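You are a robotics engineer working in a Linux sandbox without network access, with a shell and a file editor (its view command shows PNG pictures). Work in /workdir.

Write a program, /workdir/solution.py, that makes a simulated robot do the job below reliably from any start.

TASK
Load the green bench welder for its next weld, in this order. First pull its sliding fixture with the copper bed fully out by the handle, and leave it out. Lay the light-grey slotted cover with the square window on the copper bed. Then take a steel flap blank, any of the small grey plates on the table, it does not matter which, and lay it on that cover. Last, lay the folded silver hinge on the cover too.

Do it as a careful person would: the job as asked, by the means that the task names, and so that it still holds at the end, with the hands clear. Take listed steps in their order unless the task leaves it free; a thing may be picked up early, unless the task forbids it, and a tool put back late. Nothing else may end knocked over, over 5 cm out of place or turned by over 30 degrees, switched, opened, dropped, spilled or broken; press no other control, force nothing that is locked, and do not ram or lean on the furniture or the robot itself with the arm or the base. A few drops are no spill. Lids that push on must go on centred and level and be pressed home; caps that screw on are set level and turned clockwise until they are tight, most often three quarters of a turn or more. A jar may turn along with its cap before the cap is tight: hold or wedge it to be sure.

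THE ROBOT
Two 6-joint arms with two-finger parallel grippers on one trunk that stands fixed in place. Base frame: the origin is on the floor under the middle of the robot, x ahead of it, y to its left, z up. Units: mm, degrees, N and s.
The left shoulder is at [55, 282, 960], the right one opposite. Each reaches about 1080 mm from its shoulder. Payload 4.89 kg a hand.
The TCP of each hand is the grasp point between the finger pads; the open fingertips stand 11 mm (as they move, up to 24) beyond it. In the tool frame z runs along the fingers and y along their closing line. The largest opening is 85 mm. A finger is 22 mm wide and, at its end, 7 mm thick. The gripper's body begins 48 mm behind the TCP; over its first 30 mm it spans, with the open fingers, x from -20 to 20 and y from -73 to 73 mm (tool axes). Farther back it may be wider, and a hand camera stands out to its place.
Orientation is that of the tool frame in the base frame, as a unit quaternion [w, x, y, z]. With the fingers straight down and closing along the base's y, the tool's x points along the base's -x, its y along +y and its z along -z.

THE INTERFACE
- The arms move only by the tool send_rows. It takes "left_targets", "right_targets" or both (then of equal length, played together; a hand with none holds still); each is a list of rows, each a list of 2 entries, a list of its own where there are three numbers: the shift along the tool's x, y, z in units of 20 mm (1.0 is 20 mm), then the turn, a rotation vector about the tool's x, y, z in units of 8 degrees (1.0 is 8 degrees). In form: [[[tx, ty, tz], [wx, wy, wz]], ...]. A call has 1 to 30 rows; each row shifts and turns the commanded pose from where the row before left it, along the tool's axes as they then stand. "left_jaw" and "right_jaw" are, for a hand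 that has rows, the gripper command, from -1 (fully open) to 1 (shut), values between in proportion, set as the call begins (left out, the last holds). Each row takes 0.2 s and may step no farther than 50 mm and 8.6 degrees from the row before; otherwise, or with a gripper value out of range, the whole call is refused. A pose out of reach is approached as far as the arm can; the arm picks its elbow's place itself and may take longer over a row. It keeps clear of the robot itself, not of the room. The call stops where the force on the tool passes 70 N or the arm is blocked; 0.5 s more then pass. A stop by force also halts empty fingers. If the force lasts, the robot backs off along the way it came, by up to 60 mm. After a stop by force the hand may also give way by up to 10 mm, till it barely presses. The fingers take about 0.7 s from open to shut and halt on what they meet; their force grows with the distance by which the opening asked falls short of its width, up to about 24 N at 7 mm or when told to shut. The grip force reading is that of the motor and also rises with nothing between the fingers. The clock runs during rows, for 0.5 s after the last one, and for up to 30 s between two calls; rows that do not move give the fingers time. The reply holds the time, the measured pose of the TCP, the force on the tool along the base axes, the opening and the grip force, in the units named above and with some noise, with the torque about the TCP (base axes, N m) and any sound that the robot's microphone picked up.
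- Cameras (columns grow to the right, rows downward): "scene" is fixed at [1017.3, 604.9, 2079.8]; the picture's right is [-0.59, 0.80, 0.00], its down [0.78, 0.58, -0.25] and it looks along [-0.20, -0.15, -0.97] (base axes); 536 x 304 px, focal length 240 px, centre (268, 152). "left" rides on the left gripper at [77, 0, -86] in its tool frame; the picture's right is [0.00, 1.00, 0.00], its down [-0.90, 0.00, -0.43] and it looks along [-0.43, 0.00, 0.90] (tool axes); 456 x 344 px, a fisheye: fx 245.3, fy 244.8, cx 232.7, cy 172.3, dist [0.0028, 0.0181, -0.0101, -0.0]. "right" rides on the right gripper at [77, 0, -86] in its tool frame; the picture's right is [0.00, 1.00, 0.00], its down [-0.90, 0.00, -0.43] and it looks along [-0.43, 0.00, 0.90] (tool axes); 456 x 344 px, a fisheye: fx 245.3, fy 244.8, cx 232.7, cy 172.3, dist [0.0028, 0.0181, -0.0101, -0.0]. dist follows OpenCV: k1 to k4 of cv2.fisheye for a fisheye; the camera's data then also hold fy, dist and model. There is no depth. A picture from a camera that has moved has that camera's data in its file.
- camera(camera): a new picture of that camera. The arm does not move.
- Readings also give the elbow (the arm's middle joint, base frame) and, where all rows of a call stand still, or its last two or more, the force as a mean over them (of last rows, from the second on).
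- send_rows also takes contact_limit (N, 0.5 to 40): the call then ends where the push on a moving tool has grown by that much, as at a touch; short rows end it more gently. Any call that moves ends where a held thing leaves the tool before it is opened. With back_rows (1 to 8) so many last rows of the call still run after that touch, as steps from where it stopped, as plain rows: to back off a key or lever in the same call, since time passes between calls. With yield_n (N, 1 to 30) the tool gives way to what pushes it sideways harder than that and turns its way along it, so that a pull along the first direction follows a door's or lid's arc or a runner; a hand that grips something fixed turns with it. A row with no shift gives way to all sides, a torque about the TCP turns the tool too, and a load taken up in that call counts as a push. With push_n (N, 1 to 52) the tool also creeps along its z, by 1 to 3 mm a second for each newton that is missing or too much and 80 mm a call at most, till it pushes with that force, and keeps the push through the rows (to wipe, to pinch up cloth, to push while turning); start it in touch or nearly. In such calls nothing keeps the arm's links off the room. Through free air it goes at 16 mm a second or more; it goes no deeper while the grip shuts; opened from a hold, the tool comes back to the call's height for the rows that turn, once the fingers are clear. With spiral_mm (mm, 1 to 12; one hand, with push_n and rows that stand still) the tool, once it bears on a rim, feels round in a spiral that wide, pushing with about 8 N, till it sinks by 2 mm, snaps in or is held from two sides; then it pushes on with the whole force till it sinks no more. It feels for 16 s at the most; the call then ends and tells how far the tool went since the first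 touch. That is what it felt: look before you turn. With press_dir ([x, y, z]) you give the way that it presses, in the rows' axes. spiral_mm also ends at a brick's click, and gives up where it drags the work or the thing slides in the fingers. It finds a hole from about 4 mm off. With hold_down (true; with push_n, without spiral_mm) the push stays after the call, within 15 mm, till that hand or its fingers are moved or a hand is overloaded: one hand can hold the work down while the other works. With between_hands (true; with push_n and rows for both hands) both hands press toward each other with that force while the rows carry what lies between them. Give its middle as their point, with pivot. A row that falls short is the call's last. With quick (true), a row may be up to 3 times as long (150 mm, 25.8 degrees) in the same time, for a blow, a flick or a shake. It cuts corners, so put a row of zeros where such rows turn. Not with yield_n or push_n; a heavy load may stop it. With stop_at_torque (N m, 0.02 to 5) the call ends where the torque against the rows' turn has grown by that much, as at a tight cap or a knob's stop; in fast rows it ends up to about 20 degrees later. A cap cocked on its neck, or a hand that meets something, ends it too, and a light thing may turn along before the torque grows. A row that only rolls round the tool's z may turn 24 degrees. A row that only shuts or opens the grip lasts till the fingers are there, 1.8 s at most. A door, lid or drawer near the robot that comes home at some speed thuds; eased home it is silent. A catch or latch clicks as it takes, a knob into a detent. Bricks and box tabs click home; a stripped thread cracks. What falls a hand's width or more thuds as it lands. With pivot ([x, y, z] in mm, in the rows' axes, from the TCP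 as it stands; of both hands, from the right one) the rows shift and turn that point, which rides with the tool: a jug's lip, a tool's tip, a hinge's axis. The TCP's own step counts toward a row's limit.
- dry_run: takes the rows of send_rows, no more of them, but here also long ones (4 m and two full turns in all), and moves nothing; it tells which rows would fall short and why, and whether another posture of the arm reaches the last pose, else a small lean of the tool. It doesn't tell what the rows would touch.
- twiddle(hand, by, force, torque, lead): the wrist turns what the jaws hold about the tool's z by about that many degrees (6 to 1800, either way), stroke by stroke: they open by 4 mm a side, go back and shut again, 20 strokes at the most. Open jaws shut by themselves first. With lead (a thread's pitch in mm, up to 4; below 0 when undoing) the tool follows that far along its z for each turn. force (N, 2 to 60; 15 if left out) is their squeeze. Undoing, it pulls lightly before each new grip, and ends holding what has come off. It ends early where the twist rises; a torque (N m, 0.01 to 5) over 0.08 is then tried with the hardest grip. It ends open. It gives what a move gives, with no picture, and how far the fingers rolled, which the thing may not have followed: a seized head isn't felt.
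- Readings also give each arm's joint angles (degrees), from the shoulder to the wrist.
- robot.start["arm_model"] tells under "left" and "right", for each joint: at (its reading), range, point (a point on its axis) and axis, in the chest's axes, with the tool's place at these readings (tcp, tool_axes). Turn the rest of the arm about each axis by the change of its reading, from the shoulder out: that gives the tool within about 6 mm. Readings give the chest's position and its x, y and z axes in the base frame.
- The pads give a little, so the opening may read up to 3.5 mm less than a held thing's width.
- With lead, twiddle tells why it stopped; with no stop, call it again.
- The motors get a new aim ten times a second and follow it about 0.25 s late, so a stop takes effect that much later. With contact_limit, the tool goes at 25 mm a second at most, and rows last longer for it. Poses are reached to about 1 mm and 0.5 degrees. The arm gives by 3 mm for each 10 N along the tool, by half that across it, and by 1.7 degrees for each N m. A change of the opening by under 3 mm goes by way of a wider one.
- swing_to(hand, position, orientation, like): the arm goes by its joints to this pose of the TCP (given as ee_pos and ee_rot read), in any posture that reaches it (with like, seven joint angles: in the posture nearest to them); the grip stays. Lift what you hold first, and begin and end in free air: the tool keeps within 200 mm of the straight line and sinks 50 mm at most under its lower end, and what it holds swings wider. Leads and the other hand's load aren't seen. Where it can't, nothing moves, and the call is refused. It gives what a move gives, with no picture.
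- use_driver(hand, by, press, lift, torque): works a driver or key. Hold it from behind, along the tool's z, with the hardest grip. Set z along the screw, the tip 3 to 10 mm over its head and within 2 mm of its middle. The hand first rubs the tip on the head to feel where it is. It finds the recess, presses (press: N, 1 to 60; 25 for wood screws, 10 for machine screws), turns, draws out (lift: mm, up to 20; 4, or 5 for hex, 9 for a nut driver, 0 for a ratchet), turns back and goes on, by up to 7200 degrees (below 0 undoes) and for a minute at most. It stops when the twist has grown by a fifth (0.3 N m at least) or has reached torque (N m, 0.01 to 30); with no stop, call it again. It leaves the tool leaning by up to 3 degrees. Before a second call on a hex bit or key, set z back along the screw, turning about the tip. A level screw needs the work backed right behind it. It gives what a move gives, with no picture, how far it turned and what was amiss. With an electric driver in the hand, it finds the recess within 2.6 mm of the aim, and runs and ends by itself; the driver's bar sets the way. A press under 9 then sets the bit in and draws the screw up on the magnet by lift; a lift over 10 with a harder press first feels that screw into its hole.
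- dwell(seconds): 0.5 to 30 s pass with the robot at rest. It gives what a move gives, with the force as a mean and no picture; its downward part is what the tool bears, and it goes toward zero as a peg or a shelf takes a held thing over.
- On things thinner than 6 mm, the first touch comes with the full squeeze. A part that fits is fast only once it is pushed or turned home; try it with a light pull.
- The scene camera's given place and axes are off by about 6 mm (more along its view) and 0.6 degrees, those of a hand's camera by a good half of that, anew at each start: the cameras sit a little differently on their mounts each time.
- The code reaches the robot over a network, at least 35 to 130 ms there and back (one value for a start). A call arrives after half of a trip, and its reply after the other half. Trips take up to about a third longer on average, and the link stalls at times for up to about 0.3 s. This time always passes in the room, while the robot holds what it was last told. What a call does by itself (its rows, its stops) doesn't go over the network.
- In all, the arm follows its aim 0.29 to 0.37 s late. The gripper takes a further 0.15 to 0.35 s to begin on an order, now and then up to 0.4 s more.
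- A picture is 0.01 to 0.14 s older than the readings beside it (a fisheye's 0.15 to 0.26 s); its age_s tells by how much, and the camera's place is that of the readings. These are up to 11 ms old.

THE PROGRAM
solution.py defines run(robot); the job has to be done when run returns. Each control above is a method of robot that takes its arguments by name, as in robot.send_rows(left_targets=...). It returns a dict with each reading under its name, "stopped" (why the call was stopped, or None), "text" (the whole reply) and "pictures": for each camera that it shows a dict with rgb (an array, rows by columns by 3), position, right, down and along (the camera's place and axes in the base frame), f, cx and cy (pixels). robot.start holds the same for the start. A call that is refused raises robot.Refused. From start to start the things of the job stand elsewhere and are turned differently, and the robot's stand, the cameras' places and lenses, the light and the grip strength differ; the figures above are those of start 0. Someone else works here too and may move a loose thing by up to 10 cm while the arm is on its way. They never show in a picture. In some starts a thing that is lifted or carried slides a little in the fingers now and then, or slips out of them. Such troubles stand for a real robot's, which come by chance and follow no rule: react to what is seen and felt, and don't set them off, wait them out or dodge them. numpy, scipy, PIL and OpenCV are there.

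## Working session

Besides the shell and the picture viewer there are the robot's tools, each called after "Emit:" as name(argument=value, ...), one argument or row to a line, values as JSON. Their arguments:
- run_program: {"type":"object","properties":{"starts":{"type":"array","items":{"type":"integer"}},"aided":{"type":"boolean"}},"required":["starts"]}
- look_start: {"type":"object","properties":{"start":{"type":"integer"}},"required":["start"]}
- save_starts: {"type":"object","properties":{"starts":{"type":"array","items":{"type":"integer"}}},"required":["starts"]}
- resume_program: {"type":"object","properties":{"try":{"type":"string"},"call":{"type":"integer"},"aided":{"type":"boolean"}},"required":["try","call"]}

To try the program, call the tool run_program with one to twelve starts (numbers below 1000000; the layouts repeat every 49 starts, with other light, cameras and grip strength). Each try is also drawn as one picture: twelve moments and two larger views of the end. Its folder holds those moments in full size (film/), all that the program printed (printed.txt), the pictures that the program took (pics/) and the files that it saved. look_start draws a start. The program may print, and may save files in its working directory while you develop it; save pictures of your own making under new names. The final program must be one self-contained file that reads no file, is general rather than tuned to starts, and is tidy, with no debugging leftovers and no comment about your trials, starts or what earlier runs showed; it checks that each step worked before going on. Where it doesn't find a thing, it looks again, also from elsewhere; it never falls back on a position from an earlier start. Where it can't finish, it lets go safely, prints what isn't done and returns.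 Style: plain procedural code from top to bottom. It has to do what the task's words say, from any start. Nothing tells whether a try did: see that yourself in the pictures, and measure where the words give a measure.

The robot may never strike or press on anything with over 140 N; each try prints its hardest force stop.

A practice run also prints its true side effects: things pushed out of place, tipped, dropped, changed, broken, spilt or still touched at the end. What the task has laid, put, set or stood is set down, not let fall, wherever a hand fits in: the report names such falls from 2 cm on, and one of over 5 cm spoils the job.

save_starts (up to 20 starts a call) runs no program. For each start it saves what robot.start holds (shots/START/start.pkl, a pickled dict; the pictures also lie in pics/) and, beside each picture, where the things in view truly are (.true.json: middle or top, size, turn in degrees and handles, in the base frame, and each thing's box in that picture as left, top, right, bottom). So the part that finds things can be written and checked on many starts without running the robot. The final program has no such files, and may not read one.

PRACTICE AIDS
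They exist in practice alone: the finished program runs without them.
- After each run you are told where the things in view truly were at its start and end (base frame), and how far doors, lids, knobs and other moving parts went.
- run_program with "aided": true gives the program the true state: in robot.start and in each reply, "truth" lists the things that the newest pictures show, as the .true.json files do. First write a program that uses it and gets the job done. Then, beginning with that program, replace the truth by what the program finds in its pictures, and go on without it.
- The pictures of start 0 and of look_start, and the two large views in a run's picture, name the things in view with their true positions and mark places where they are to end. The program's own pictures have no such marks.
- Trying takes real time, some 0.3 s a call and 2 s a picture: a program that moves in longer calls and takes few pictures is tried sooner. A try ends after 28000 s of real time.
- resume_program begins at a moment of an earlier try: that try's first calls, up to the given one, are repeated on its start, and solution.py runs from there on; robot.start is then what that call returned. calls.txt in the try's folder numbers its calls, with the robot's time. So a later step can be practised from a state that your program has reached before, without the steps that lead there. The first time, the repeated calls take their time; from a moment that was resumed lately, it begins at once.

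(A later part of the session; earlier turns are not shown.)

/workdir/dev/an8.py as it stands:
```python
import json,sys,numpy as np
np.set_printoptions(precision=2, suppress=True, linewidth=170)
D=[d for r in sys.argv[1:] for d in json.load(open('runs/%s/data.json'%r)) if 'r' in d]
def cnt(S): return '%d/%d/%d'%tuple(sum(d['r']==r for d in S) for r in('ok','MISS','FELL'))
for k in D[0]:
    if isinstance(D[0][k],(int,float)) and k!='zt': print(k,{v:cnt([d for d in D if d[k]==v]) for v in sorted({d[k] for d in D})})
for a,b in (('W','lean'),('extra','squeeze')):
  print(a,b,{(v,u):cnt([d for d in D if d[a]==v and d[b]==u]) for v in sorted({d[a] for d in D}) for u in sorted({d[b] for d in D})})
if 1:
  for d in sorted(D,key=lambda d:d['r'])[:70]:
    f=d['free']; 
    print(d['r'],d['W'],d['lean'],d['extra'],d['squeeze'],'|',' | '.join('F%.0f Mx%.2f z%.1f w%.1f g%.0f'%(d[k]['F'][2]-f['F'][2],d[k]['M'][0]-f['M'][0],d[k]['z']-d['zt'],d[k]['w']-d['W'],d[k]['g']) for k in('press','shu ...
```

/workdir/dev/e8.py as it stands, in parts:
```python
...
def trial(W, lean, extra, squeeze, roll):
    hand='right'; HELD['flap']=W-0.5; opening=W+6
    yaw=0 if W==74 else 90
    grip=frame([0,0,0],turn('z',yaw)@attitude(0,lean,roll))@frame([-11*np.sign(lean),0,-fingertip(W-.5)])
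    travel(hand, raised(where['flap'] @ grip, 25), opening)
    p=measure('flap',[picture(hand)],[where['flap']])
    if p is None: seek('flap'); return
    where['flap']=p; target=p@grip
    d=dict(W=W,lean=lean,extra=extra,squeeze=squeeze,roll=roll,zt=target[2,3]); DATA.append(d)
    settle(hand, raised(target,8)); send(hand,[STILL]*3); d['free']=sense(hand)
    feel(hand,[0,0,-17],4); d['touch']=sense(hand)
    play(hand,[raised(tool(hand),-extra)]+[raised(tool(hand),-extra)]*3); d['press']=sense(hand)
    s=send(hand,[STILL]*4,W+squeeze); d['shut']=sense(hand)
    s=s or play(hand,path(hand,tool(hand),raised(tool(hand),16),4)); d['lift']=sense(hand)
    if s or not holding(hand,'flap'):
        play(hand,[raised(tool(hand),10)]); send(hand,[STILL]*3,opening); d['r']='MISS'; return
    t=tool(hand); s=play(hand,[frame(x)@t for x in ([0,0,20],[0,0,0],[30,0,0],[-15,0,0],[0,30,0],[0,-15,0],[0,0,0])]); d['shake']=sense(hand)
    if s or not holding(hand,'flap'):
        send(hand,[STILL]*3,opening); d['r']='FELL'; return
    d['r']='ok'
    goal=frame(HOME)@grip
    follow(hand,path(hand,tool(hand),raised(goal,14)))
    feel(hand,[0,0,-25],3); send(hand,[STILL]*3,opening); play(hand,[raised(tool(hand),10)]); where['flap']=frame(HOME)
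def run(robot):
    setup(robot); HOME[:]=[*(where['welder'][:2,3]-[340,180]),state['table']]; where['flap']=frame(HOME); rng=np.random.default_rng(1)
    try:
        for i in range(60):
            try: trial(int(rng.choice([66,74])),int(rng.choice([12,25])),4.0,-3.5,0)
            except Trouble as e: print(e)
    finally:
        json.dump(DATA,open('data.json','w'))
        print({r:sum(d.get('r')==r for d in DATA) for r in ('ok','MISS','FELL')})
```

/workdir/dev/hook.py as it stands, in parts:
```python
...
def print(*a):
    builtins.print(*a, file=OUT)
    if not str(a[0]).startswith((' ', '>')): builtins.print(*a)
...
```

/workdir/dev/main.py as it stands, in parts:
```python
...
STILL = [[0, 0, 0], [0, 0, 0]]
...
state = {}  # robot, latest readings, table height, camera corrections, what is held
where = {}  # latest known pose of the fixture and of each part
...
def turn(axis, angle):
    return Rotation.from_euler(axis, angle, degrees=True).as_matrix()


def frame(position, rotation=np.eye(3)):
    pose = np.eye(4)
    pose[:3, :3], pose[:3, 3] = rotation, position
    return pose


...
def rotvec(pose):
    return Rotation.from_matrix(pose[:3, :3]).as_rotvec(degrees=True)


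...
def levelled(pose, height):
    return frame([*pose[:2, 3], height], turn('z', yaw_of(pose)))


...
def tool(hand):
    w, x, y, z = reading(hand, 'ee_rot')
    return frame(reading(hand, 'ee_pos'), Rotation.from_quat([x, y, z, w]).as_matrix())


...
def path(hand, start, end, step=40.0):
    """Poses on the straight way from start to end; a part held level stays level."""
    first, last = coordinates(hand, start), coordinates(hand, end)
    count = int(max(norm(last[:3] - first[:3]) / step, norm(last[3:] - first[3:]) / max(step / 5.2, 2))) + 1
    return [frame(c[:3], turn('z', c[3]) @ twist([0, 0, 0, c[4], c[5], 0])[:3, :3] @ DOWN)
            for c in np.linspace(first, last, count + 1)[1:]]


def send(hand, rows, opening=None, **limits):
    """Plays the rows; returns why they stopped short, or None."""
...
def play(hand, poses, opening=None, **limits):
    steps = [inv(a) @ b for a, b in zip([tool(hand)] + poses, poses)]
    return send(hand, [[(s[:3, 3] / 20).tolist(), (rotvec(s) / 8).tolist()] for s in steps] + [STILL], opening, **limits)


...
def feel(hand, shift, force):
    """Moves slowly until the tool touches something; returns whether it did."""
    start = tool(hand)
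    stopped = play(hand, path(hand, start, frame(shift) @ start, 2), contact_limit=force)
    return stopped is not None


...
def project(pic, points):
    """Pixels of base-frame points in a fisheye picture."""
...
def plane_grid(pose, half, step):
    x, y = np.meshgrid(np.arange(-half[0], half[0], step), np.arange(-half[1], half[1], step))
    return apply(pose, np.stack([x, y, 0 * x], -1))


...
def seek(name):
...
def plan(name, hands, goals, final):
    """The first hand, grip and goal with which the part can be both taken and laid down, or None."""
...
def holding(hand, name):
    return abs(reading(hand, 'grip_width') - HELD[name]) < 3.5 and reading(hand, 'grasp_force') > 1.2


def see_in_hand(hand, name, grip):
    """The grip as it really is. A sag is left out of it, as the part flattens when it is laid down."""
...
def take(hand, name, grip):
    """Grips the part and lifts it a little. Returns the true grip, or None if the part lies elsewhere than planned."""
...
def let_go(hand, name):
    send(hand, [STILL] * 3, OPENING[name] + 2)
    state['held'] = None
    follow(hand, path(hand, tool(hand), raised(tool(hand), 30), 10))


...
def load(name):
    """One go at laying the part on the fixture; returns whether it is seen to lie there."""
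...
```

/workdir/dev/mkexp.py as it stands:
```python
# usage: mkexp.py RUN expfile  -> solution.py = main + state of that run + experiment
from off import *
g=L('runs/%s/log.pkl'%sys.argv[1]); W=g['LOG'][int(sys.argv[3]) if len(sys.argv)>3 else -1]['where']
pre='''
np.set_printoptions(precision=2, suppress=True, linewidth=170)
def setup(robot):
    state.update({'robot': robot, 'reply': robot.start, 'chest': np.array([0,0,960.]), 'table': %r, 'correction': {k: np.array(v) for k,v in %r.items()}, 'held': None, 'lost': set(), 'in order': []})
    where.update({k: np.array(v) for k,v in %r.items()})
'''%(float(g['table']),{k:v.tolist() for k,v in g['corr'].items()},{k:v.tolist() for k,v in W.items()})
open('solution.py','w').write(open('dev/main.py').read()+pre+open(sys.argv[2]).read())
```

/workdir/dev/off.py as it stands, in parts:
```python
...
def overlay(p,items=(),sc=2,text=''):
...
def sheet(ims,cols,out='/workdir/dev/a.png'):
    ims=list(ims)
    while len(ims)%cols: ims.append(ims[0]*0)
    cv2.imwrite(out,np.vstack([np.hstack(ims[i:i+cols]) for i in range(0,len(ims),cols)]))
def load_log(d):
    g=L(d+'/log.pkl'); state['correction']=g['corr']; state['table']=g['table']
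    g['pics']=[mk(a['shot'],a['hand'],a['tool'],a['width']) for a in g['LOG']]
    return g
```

```bash
cd /workdir && python3 - <<'EOF'
s=open('/workdir/dev/e8.py').read()
a=s.index("    t=tool(hand); s=play"); b=s.index("    d['r']='ok'")
s=s[:a]+'''    t=tool(hand)
    phases={'still':lambda: send(hand,[STILL]*60),
            'shake':lambda: play(hand,[frame(x)@t for x in ([0,0,20],[0,0,0],[30,0,0],[-15,0,0],[0,30,0],[0,-15,0],[0,0,0])]),
            'gentle':lambda: play(hand,path(hand,t,frame([-60,150,0])@t,10)+path(hand,frame([-60,150,0])@t,t,10)) if 0 else play(hand,[frame([0,-70*(1-np.cos(a)),0])@t for a in np.linspace(0,2*np.pi,45)[1:]]),
            }
    d['passed']=[]
    for k in np.random.permutation(list(phases)):
        s=phases[k]()
        if s or not holding(hand,'flap'):
            send(hand,[STILL]*3,opening); d['r']='FELL'; d['in']=str(k); where['flap']=levelled(tool(hand)@inv(grip),state['table']); return
        d['passed'].append(str(k))
'''+s[b:]
s=s.replace("range(60)","range(90)").replace("int(rng.choice([66,74])),int(rng.choice([12,25]))","74,int(rng.choice([5,9,14,25]))")
open('/workdir/dev/e9.py','w').write(s)
EOF
python3 dev/mkexp.py 012_start1 dev/e9.py
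```

```text
(no output)
```

Emit:
resume_program(
  try="012_start1",
  call=103,
  aided=false,
)

```text
start 1: the program ran to its end; ended at 3698 s after 1413 calls; force stops 0; side effects: none; picture: runs/017_start1/film.png
truly, at the start (base frame, mm): welding shuttle middle [1057.0, -90.0, 778.0], slid to 0.0 (shut 0.0, open 105.0); slotted vent cover middle [742.0, 393.0, 754.0], turned 169.0 degrees; welding nest top [1060.0, -90.0, 786.0], turned -90.0 degrees; steel flap blank middle [720.0, -270.0, 751.0], turned 0.0 degrees; butt hinge middle [640.0, 19.0, 753.0], turned -135.0 degrees; steel flap blank middle [1165.0, 815.0, 758.0], turned -33.0 degrees; steel flap blank middle [1123.0, 707.0, 760.0], turned -71.0 degrees; steel flap blank middle [1141.0, 726.0, 761.0], turned -66.0 degrees; steel flap blank middle [1142.0, 641.0, 757.0], turned -112.0 degrees; steel flap blank middle [1146.0, 647.0, 757.0], turned -106.0 degrees; steel flap blank middle [1154.0, 664.0, 759.0], turned -107.0 degrees; steel flap blank middle [1162.0, 680.0, 759.0], turned -90.0 degrees; steel flap blank middle [1173.0, 693.0, 758.0], turned -90.0 degrees; steel flap blank middle [1180.0, 708.0, 758.0], turned -109.0 degrees; steel flap blank middle [1180.0, 722.0, 759.0], turned -109.0 degrees; steel flap blank middle [1190.0, 735.0, 759.0], turned -115.0 degrees
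truly, at the end (base frame, mm): welding shuttle middle [952.0, -90.0, 778.0], slid to 105.0 (shut 0.0, open 105.0); slotted vent cover middle [955.0, -88.0, 793.0], turned -180.0 degrees; welding nest top [955.0, -90.0, 786.0], turned -90.0 degrees; steel flap blank middle [717.0, -253.0, 751.0], turned 0.0 degrees; butt hinge middle [640.0, 19.0, 753.0], turned -135.0 degrees; steel flap blank middle [1165.0, 815.0, 758.0], turned -33.0 degrees; steel flap blank middle [1123.0, 707.0, 760.0], turned -71.0 degrees; steel flap blank middle [1141.0, 726.0, 761.0], turned -66.0 degrees; steel flap blank middle [1142.0, 641.0, 757.0], turned -112.0 degrees; steel flap blank middle [1146.0, 647.0, 757.0], turned -106.0 degrees; steel flap blank middle [1154.0, 664.0, 759.0], turned -107.0 degrees; steel flap blank middle [1162.0, 680.0, 759.0], turned -90.0 degrees; steel flap blank middle [1173.0, 693.0, 758.0], turned -90.0 degrees; steel flap blank middle [1180.0, 708.0, 758.0], turned -109.0 degrees; steel flap blank middle [1180.0, 722.0, 759.0], turned -109.0 degrees; steel flap blank middle [1190.0, 735.0, 759.0], turned -115.0 degrees
truly, parts that move: welding shuttle slides from 0 (shut) to 105 (open) mm: 0 at the start, 0 to 105 on the way, 105 at the end
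stopped in row 2 (right hand): the held thing left the tool; the commanded pose is now the measured one
{'ok': 53, 'MISS': 12, 'FELL': 24}
```

```bash
cd /workdir && python3 dev/an8.py 017_start1 | head -4; python3 - <<'EOF'
import json,collections
D=[d for d in json.load(open('/workdir/runs/017_start1/data.json')) if 'r' in d and d['r']!='MISS']
for l in (5,9,14,25):
    print(l,{k:(sum(d.get('in')==k for d in D if d['lean']==l),sum(k in d['passed'] for d in D if d['lean']==l)) for k in('still','shake','gentle')})
print(collections.Counter(len(d['passed']) for d in D))
for d in D:
    if d['r']=='FELL': print(d['lean'],d['passed'],d['in'],end=' ; ')
EOF
```

```text
W {74: '53/12/24'}
lean {5: '4/11/3', 9: '19/1/10', 14: '10/0/5', 25: '20/0/6'}
extra {4.0: '53/12/24'}
squeeze {-3.5: '53/12/24'}
5 {'still': (1, 5), 'shake': (0, 5), 'gentle': (2, 5)}
9 {'still': (0, 23), 'shake': (3, 21), 'gentle': (7, 21)}
14 {'still': (0, 14), 'shake': (2, 12), 'gentle': (3, 11)}
25 {'still': (0, 22), 'shake': (3, 22), 'gentle': (3, 21)}
Counter({3: 53, 0: 9, 2: 8, 1: 7})
9 [] gentle ; 14 ['still'] shake ; 25 [] gentle ; 25 ['shake'] gentle ; 9 ['shake', 'still'] gentle ; 9 ['gentle'] shake ; 14 [] gentle ; 25 [] shake ; 14 ['gentle', 'still'] shake ; 9 ['gentle'] shake ; 5 ['gentle'] still ; 9 ['still', 'shake'] gentle ; 5 ['still', 'shake'] gentle ; 5 [] gentle ; 14 ['still', 'shake'] gentle ; 9 ['still'] gentle ; 9 [] gentle ; 25 [] shake ; 9 [] shake ; 14 ['still', 'shake'] gentle ; 9 [] gentle ; 25 ['shake', 'still'] gentle ; 9 ['still'] gentle ; 25 ['gentle', 'still'] shake ; 
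```

```bash
cd /workdir && python3 - <<'EOF'
s=open('/workdir/dev/e9.py').read()
a=s.index("    phases={"); b=s.index("    d['passed']=[]")
s=s[:a]+'''    def trip(v,n): return lambda: play(hand,[frame(np.array(v)*(1-np.cos(a))/2)@t for a in np.linspace(0,2*np.pi,n+1)[1:]])
    phases={'x':trip([-140,0,0],29),'y':trip([0,-140,0],29),'yfast':trip([0,-140,0],12),'yslow':trip([0,-35,0],29),'z':trip([0,0,25],29)}
'''+s[b:]
s=s.replace("range(90)","range(70)").replace("74,int(rng.choice([5,9,14,25]))","74,25")
s=s.replace("    try:\n        for i in range","""    try:
        name='hinge'; hand='right'
        where['hinge']=frame([640,19,state['table']],turn('z',-135)); seek('hinge')
        way=plan('hinge',['right'],[where['hinge']],True); g=take(hand,name,way[1]); t=tool(hand); g0=g
        for i in range(25):
            st=play(hand,[frame(np.array([0,-140,0])*(1-np.cos(a))/2)@t for a in np.linspace(0,2*np.pi,30)[1:]])
            if st: print('hinge',i,st); break
            g=see_in_hand(hand,name,g0); e=g0@inv(g); print('%.1f/%.1f'%(norm(e[:3,3]),norm(rotvec(e))),end=' ')
        feel(hand,[0,0,-25],3); let_go(hand,name)
    except Trouble as e: print(e)
    try:
        for i in range""")
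open('/workdir/dev/e10.py','w').write(s)
EOF
python3 dev/mkexp.py 012_start1 dev/e10.py 30
```

```text
(no output)
```

Emit:
resume_program(
  try="012_start1",
  call=103,
  aided=false,
)

```text
start 1: the program ran to its end; ended at 4962 s after 2696 calls; force stops 0; side effects: table flap was dropped, not set down; picture: runs/018_start1/film.png
truly, at the start (base frame, mm): welding shuttle middle [1057.0, -90.0, 778.0], slid to 0.0 (shut 0.0, open 105.0); slotted vent cover middle [742.0, 393.0, 754.0], turned 169.0 degrees; welding nest top [1060.0, -90.0, 786.0], turned -90.0 degrees; steel flap blank middle [720.0, -270.0, 751.0], turned 0.0 degrees; butt hinge middle [640.0, 19.0, 753.0], turned -135.0 degrees; steel flap blank middle [1165.0, 815.0, 758.0], turned -33.0 degrees; steel flap blank middle [1123.0, 707.0, 760.0], turned -71.0 degrees; steel flap blank middle [1141.0, 726.0, 761.0], turned -66.0 degrees; steel flap blank middle [1142.0, 641.0, 757.0], turned -112.0 degrees; steel flap blank middle [1146.0, 647.0, 757.0], turned -106.0 degrees; steel flap blank middle [1154.0, 664.0, 759.0], turned -107.0 degrees; steel flap blank middle [1162.0, 680.0, 759.0], turned -90.0 degrees; steel flap blank middle [1173.0, 693.0, 758.0], turned -90.0 degrees; steel flap blank middle [1180.0, 708.0, 758.0], turned -109.0 degrees; steel flap blank middle [1180.0, 722.0, 759.0], turned -109.0 degrees; steel flap blank middle [1190.0, 735.0, 759.0], turned -115.0 degrees
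truly, at the end (base frame, mm): welding shuttle middle [952.0, -90.0, 778.0], slid to 105.0 (shut 0.0, open 105.0); slotted vent cover middle [955.0, -88.0, 793.0], turned -180.0 degrees; welding nest top [955.0, -90.0, 786.0], turned -90.0 degrees; butt hinge middle [638.0, 8.0, 753.0], turned -137.0 degrees; steel flap blank middle [1165.0, 815.0, 758.0], turned -33.0 degrees; steel flap blank middle [1123.0, 707.0, 760.0], turned -71.0 degrees; steel flap blank middle [1141.0, 726.0, 761.0], turned -66.0 degrees; steel flap blank middle [1142.0, 641.0, 757.0], turned -112.0 degrees; steel flap blank middle [1146.0, 647.0, 757.0], turned -106.0 degrees; steel flap blank middle [1154.0, 664.0, 759.0], turned -107.0 degrees; steel flap blank middle [1162.0, 680.0, 759.0], turned -90.0 degrees; steel flap blank middle [1173.0, 693.0, 758.0], turned -90.0 degrees; steel flap blank middle [1180.0, 708.0, 758.0], turned -109.0 degrees; steel flap blank middle [1180.0, 722.0, 759.0], turned -109.0 degrees; steel flap blank middle [1190.0, 735.0, 759.0], turned -115.0 degrees; steel flap blank middle [1196.0, 741.0, 759.0], turned -112.0 degrees
truly, parts that move: welding shuttle slides from 0 (shut) to 105 (open) mm: 0 at the start, 0 to 105 on the way, 105 at the end
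0.5/0.1 0.4/0.0 0.2/0.4 0.2/0.4 0.2/0.2 0.2/0.4 0.3/0.2 0.3/0.2 0.3/0.3 0.3/0.2 0.2/0.4 0.4/0.2 0.2/0.4 0.2/0.4 0.2/0.3 0.2/0.5 hinge 16 stopped in row 29 (right hand): the held thing left the tool; the commanded pose is now the measured one
the flap was not found
the flap was not found
the flap was not found
the flap was not found
the flap was not found
the flap was not found
the flap was not found
the flap was not found
the flap was not found
the flap was not found
the flap was not found
the flap was not found
the flap was not found
the flap was not found
the flap was not found
the flap was not found
the flap was not found
the flap was not found
the flap was not found
the flap was not found
the flap was not found
the flap was not found
the flap was not found
the flap was not found
the flap was not found
the flap was not found
the flap was not found
the flap was not found
the flap was not found
the flap was not found
the flap was not found
the flap was not found
the flap was not found
the flap was not found
the flap was not found
the flap was not found
the flap was not found
the flap was not found
the flap was not found
the flap was not found
the flap was not found
the flap was not found
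the flap was not found
the flap was not found
the flap was not found
the flap was not found
the flap was not found
the flap was not found
the flap was not found
the flap was not found
the flap was not found
the flap was not found
the flap was not found
the flap was not found
the flap was not found
the flap was not found
the flap was not found
the flap was not found
the flap was not found
the flap was not found
the flap was not found
the flap was not found
{'ok': 1, 'MISS': 1, 'FELL': 6}
```

```bash
cd /workdir && python3 - <<'EOF'
import json
for d in json.load(open('/workdir/runs/018_start1/data.json')): print(d.get('r'),d.get('passed'),d.get('in'),d['lift']['w'],d['lift']['g'])
EOF
```

```text
MISS None None 61.2 0.0
FELL ['z', 'yslow', 'yfast'] x 73.5 8.4
ok ['x', 'z', 'yslow', 'yfast', 'y'] None 73.4 8.2
FELL [] y 73.3 8.5
FELL ['z', 'y'] yslow 73.3 7.4
FELL ['z', 'x', 'yslow'] y 73.3 8.7
FELL ['yfast'] x 73.1 9.0
FELL ['yfast', 'z'] y 73.3 8.2
```

```bash
cd /workdir && grep -n "fit fixture" runs/012_start{1,2,4,8}/trace.txt | cut -c1-170 | head -40
```

```text
runs/012_start1/trace.txt:7:  fit fixture #46 [1059.38  -89.84  785.88] yaw -0.02 tilt [ 0. -0.] OK match 0.63 TRUE [1060.0, -90.0, 786.0] -90.0 
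runs/012_start1/trace.txt:9:  fit fixture #50 [1059.53  -89.9   786.13] yaw -0.07 tilt [ 0.02 -0.12] OK match 0.91 TRUE [1060.0, -90.0, 786.0] -90.0 
runs/012_start1/trace.txt:18:  fit fixture #64 [954.77 -89.9  785.95] yaw 0.02 tilt [-0.15  0.06] OK match 0.93 TRUE [955.0, -90.0, 786.0] -90.0 
runs/012_start1/trace.txt:81:  fit fixture #149 [955.85 -89.96 786.84] yaw 0.00 tilt [ 0.38 -0.06] OK match 0.66 TRUE [955.0, -90.0, 786.0] -90.0 
runs/012_start1/trace.txt:85:  fit fixture #153 [954.75 -89.98 786.7 ] yaw 0.06 tilt [0.88 0.06] OK match 0.68 TRUE [955.0, -90.0, 786.0] -90.0 
runs/012_start1/trace.txt:89:  fit fixture #157 [955.06 -89.96 786.6 ] yaw 0.10 tilt [0.73 0.05] OK match 0.66 TRUE [955.0, -90.0, 786.0] -90.0 
runs/012_start1/trace.txt:93:  fit fixture #161 [955.17 -89.82 786.52] yaw 0.19 tilt [ 0.58 -0.02] OK match 0.64 TRUE [955.0, -90.0, 786.0] -90.0 
runs/012_start1/trace.txt:97:  fit fixture #165 [955.84 -90.02 786.5 ] yaw 0.08 tilt [0.28 0.17] OK match 0.66 TRUE [955.0, -90.0, 786.0] -90.0 
runs/012_start1/trace.txt:101:  fit fixture #169 [955.21 -89.77 786.72] yaw 0.15 tilt [ 0.6  -0.01] OK match 0.67 TRUE [955.0, -90.0, 786.0] -90.0 
runs/012_start1/trace.txt:105:  fit fixture #173 [964.64 -89.8  786.63] yaw 0.02 tilt [-0.72  0.01] OK match 0.63 TRUE [955.0, -90.0, 786.0] -90.0 
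runs/012_start1/trace.txt:109:  fit fixture #177 [954.71 -89.76 786.71] yaw -0.03 tilt [0.8  0.04] OK match 0.70 TRUE [955.0, -90.0, 786.0] -90.0 
runs/012_start2/trace.txt:7:  fit fixture #46 [1058.82  -90.81  785.72] yaw -0.20 tilt [0. 0.] OK match 0.57 TRUE [1060.0, -90.0, 786.0] -90.0 
runs/012_start2/trace.txt:9:  fit fixture #50 [1059.39  -90.19  786.07] yaw -0.01 tilt [ 0.17 -0.12] OK match 0.91 TRUE [1060.0, -90.0, 786.0] -90.0 
runs/012_start2/trace.txt:18:  fit fixture #64 [954.38 -90.22 785.51] yaw 0.05 tilt [ 0.13 -0.11] OK match 0.92 TRUE [955.0, -90.0, 786.0] -90.0 
runs/012_start2/trace.txt:84:  fit fixture #163 [960.31 -88.88 786.42] yaw 2.96 tilt [-0.34 -0.41] NO match 0.54 TRUE [955.0, -90.0, 786.0] -90.0 
runs/012_start2/trace.txt:88:  fit fixture #167 [955.47 -90.32 786.48] yaw 0.14 tilt [ 0.42 -0.03] NO match 0.52 TRUE [955.0, -90.0, 786.0] -90.0 
runs/012_start2/trace.txt:92:  fit fixture #171 [955.76 -90.48 786.45] yaw 0.07 tilt [ 0.63 -0.06] OK match 0.58 TRUE [955.0, -90.0, 786.0] -90.0 
runs/012_start4/trace.txt:7:  fit fixture #46 [1058.95  -90.45  786.17] yaw -0.30 tilt [ 0. -0.] OK match 0.64 TRUE [1060.0, -90.0, 786.0] -90.0 
runs/012_start4/trace.txt:9:  fit fixture #50 [1059.73  -90.16  786.44] yaw -0.02 tilt [ 0.2  -0.16] OK match 0.91 TRUE [1060.0, -90.0, 786.0] -90.0 
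runs/012_start4/trace.txt:18:  fit fixture #64 [954.82 -90.15 786.22] yaw -0.02 tilt [-0.06 -0.12] OK match 0.93 TRUE [955.0, -90.0, 786.0] -90.0 
runs/012_start4/trace.txt:118:  fit fixture #198 [956.84 -89.69 787.2 ] yaw -1.07 tilt [ 0.5 -0.6] OK match 0.63 TRUE [955.0, -90.0, 786.0] -90.0 
runs/012_start4/trace.txt:122:  fit fixture #202 [955.37 -90.56 787.08] yaw -0.14 tilt [ 1.13 -0.17] OK match 0.65 TRUE [955.0, -90.0, 786.0] -90.0 
runs/012_start4/trace.txt:126:  fit fixture #206 [955.3  -90.32 786.86] yaw -0.11 tilt [ 0.82 -0.21] OK match 0.63 TRUE [955.0, -90.0, 786.0] -90.0 
runs/012_start4/trace.txt:130:  fit fixture #210 [955.23 -90.63 787.12] yaw -0.21 tilt [ 1.01 -0.19] OK match 0.65 TRUE [955.0, -90.0, 786.0] -90.0 
runs/012_start4/trace.txt:134:  fit fixture #214 [954.97 -90.55 787.16] yaw -0.18 tilt [ 0.64 -0.26] OK match 0.63 TRUE [955.0, -90.0, 786.0] -90.0 
runs/012_start4/trace.txt:138:  fit fixture #218 [955.44 -90.48 787.32] yaw -0.17 tilt [ 0.92 -0.25] OK match 0.64 TRUE [955.0, -90.0, 786.0] -90.0 
runs/012_start4/trace.txt:142:  fit fixture #222 [955.38 -90.62 787.02] yaw -0.13 tilt [ 0.89 -0.19] OK match 0.62 TRUE [955.0, -90.0, 786.0] -90.0 
runs/012_start4/trace.txt:146:  fit fixture #226 [955.18 -90.46 786.92] yaw -0.12 tilt [ 1.06 -0.14] OK match 0.65 TRUE [955.0, -90.0, 786.0] -90.0 
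runs/012_start8/trace.txt:7:  fit fixture #46 [1060.04    9.69  785.72] yaw 0.11 tilt [0. 0.] OK match 0.71 TRUE [1060.0, 10.0, 786.0] -90.0 
runs/012_start8/trace.txt:9:  fit fixture #50 [1060.18    9.78  786.06] yaw 0.04 tilt [ 0.07 -0.12] OK match 0.92 TRUE [1060.0, 10.0, 786.0] -90.0 
runs/012_start8/trace.txt:18:  fit fixture #62 [955.16   9.86 785.97] yaw 0.07 tilt [-0.16 -0.14] OK match 0.94 TRUE [955.0, 10.0, 786.0] -90.0 
runs/012_start8/trace.txt:85:  fit fixture #155 [960.55  10.03 785.97] yaw -0.03 tilt [-0.61 -0.12] OK match 0.65 TRUE [955.0, 10.0, 786.0] -90.0 
runs/012_start8/trace.txt:89:  fit fixture #159 [956.1    9.93 786.58] yaw 0.17 tilt [ 0.49 -0.17] OK match 0.60 TRUE [955.0, 10.0, 786.0] -90.0 
runs/012_start8/trace.txt:93:  fit fixture #163 [956.23   9.92 786.66] yaw 0.23 tilt [ 0.75 -0.18] OK match 0.61 TRUE [955.0, 10.0, 786.0] -90.0 
runs/012_start8/trace.txt:97:  fit fixture #167 [941.74  10.09 786.2 ] yaw 0.53 tilt [ 0.65 -0.15] OK match 0.62 TRUE [955.0, 10.0, 786.0] -90.0 
runs/012_start8/trace.txt:101:  fit fixture #171 [942.42  10.19 786.25] yaw 1.16 tilt [ 0.28 -0.25] OK match 0.65 TRUE [955.0, 10.0, 786.0] -90.0 
runs/012_start8/trace.txt:105:  fit fixture #175 [942.6   10.31 785.92] yaw 1.41 tilt [ 0.25 -0.26] OK match 0.63 TRUE [955.0, 10.0, 786.0] -90.0 
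runs/012_start8/trace.txt:109:  fit fixture #179 [942.09  11.17 786.52] yaw 0.88 tilt [ 0.03 -0.62] OK match 0.64 TRUE [955.0, 10.0, 786.0] -90.0 
runs/012_start8/trace.txt:113:  fit fixture #183 [942.04  10.3  786.17] yaw 1.39 tilt [ 0.64 -0.18] OK match 0.63 TRUE [955.0, 10.0, 786.0] -90.0 
```

```bash
cd /workdir && cat > dev/t24.py <<'EOF'
from off import *
g=load_log('runs/012_start8'); 
ims=[]
F=frame([955,10,786])
for call in (60,62,165,167):
    i=[k for k,e in enumerate(g['LOG']) if e['call']==call][0]
    ims.append(overlay(g['pics'][i],[('fixture',F)],2,str(call)))
sheet(ims,2)
EOF
python3 dev/t24.py
```

```text
(no output)
```

View /workdir/dev/a.png

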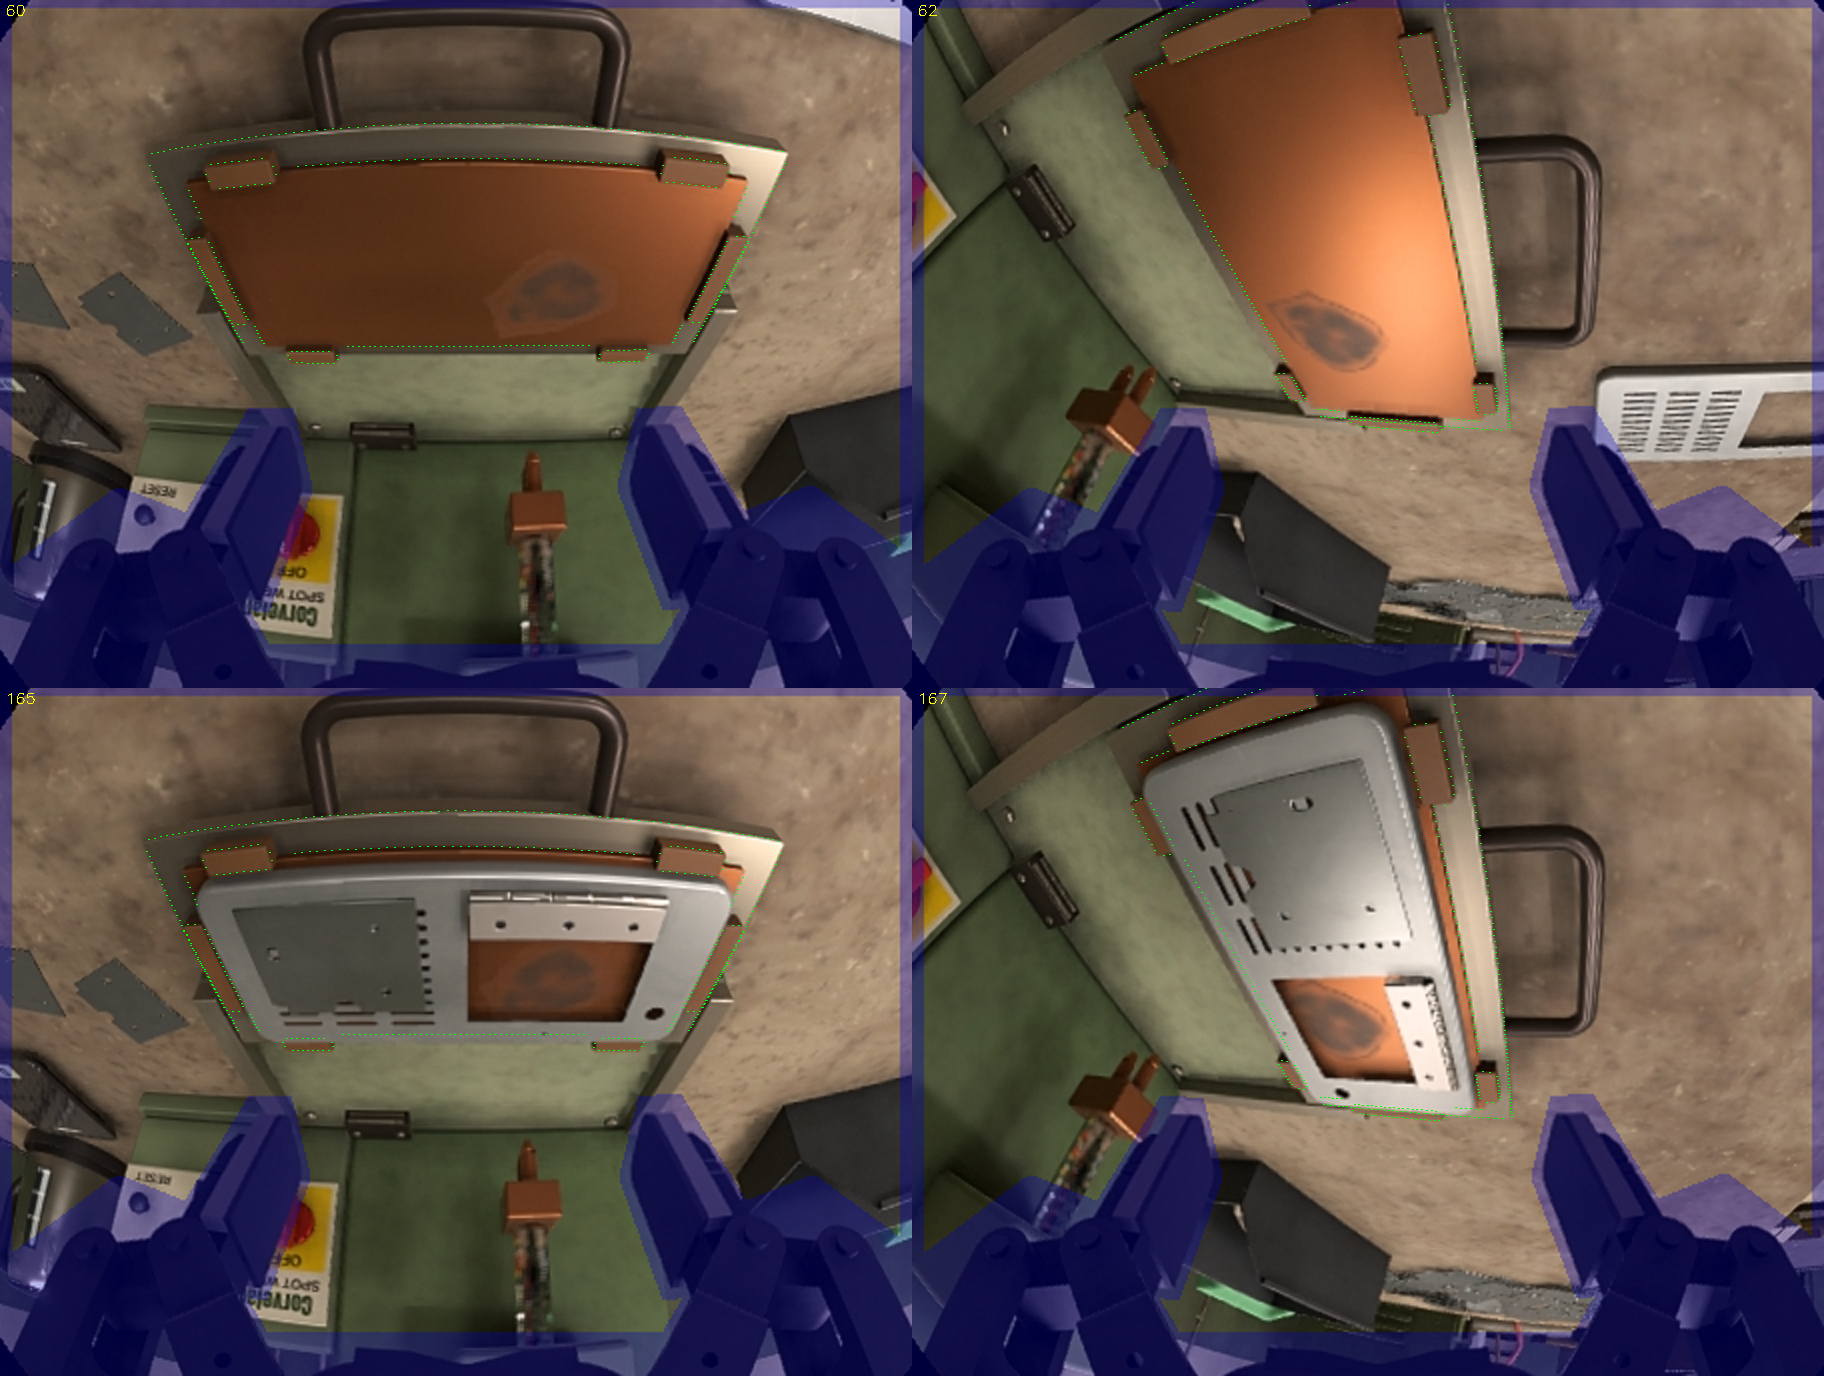

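```bash
cd /workdir && cat > dev/t25.py <<'EOF'
from off import *
import glob
ims=[]
for d in ['012_start1','012_start2','012_start4','012_start8','011_start3','011_start13']:
    g=load_log('runs/'+d)
    I=[k for k,e in enumerate(g['LOG']) if e['tag'].startswith('view_fixture')][2:4]
    t=g['LOG'][I[0]]['truth']['fixture']; F=frame(t['top'])
    for i in I:
        p=g['pics'][i]; grid=plane_grid(F@frame([-90,0,-9]),(35,70),0.4)
        im=cv2.remap(p['rgb'][...,::-1].copy(),project(p,grid).astype(np.float32),None,cv2.INTER_CUBIC)
        for x in (-114,-106): im[::6,int((x+125)/.4)]=(0,255,0)
        for y in (-51,-43,43,51): im[int((y+70)/.4),::6]=(0,255,0)
        ims.append(im)
sheet(ims,6)
EOF
python3 dev/t25.py
```

```text
(no output)
```

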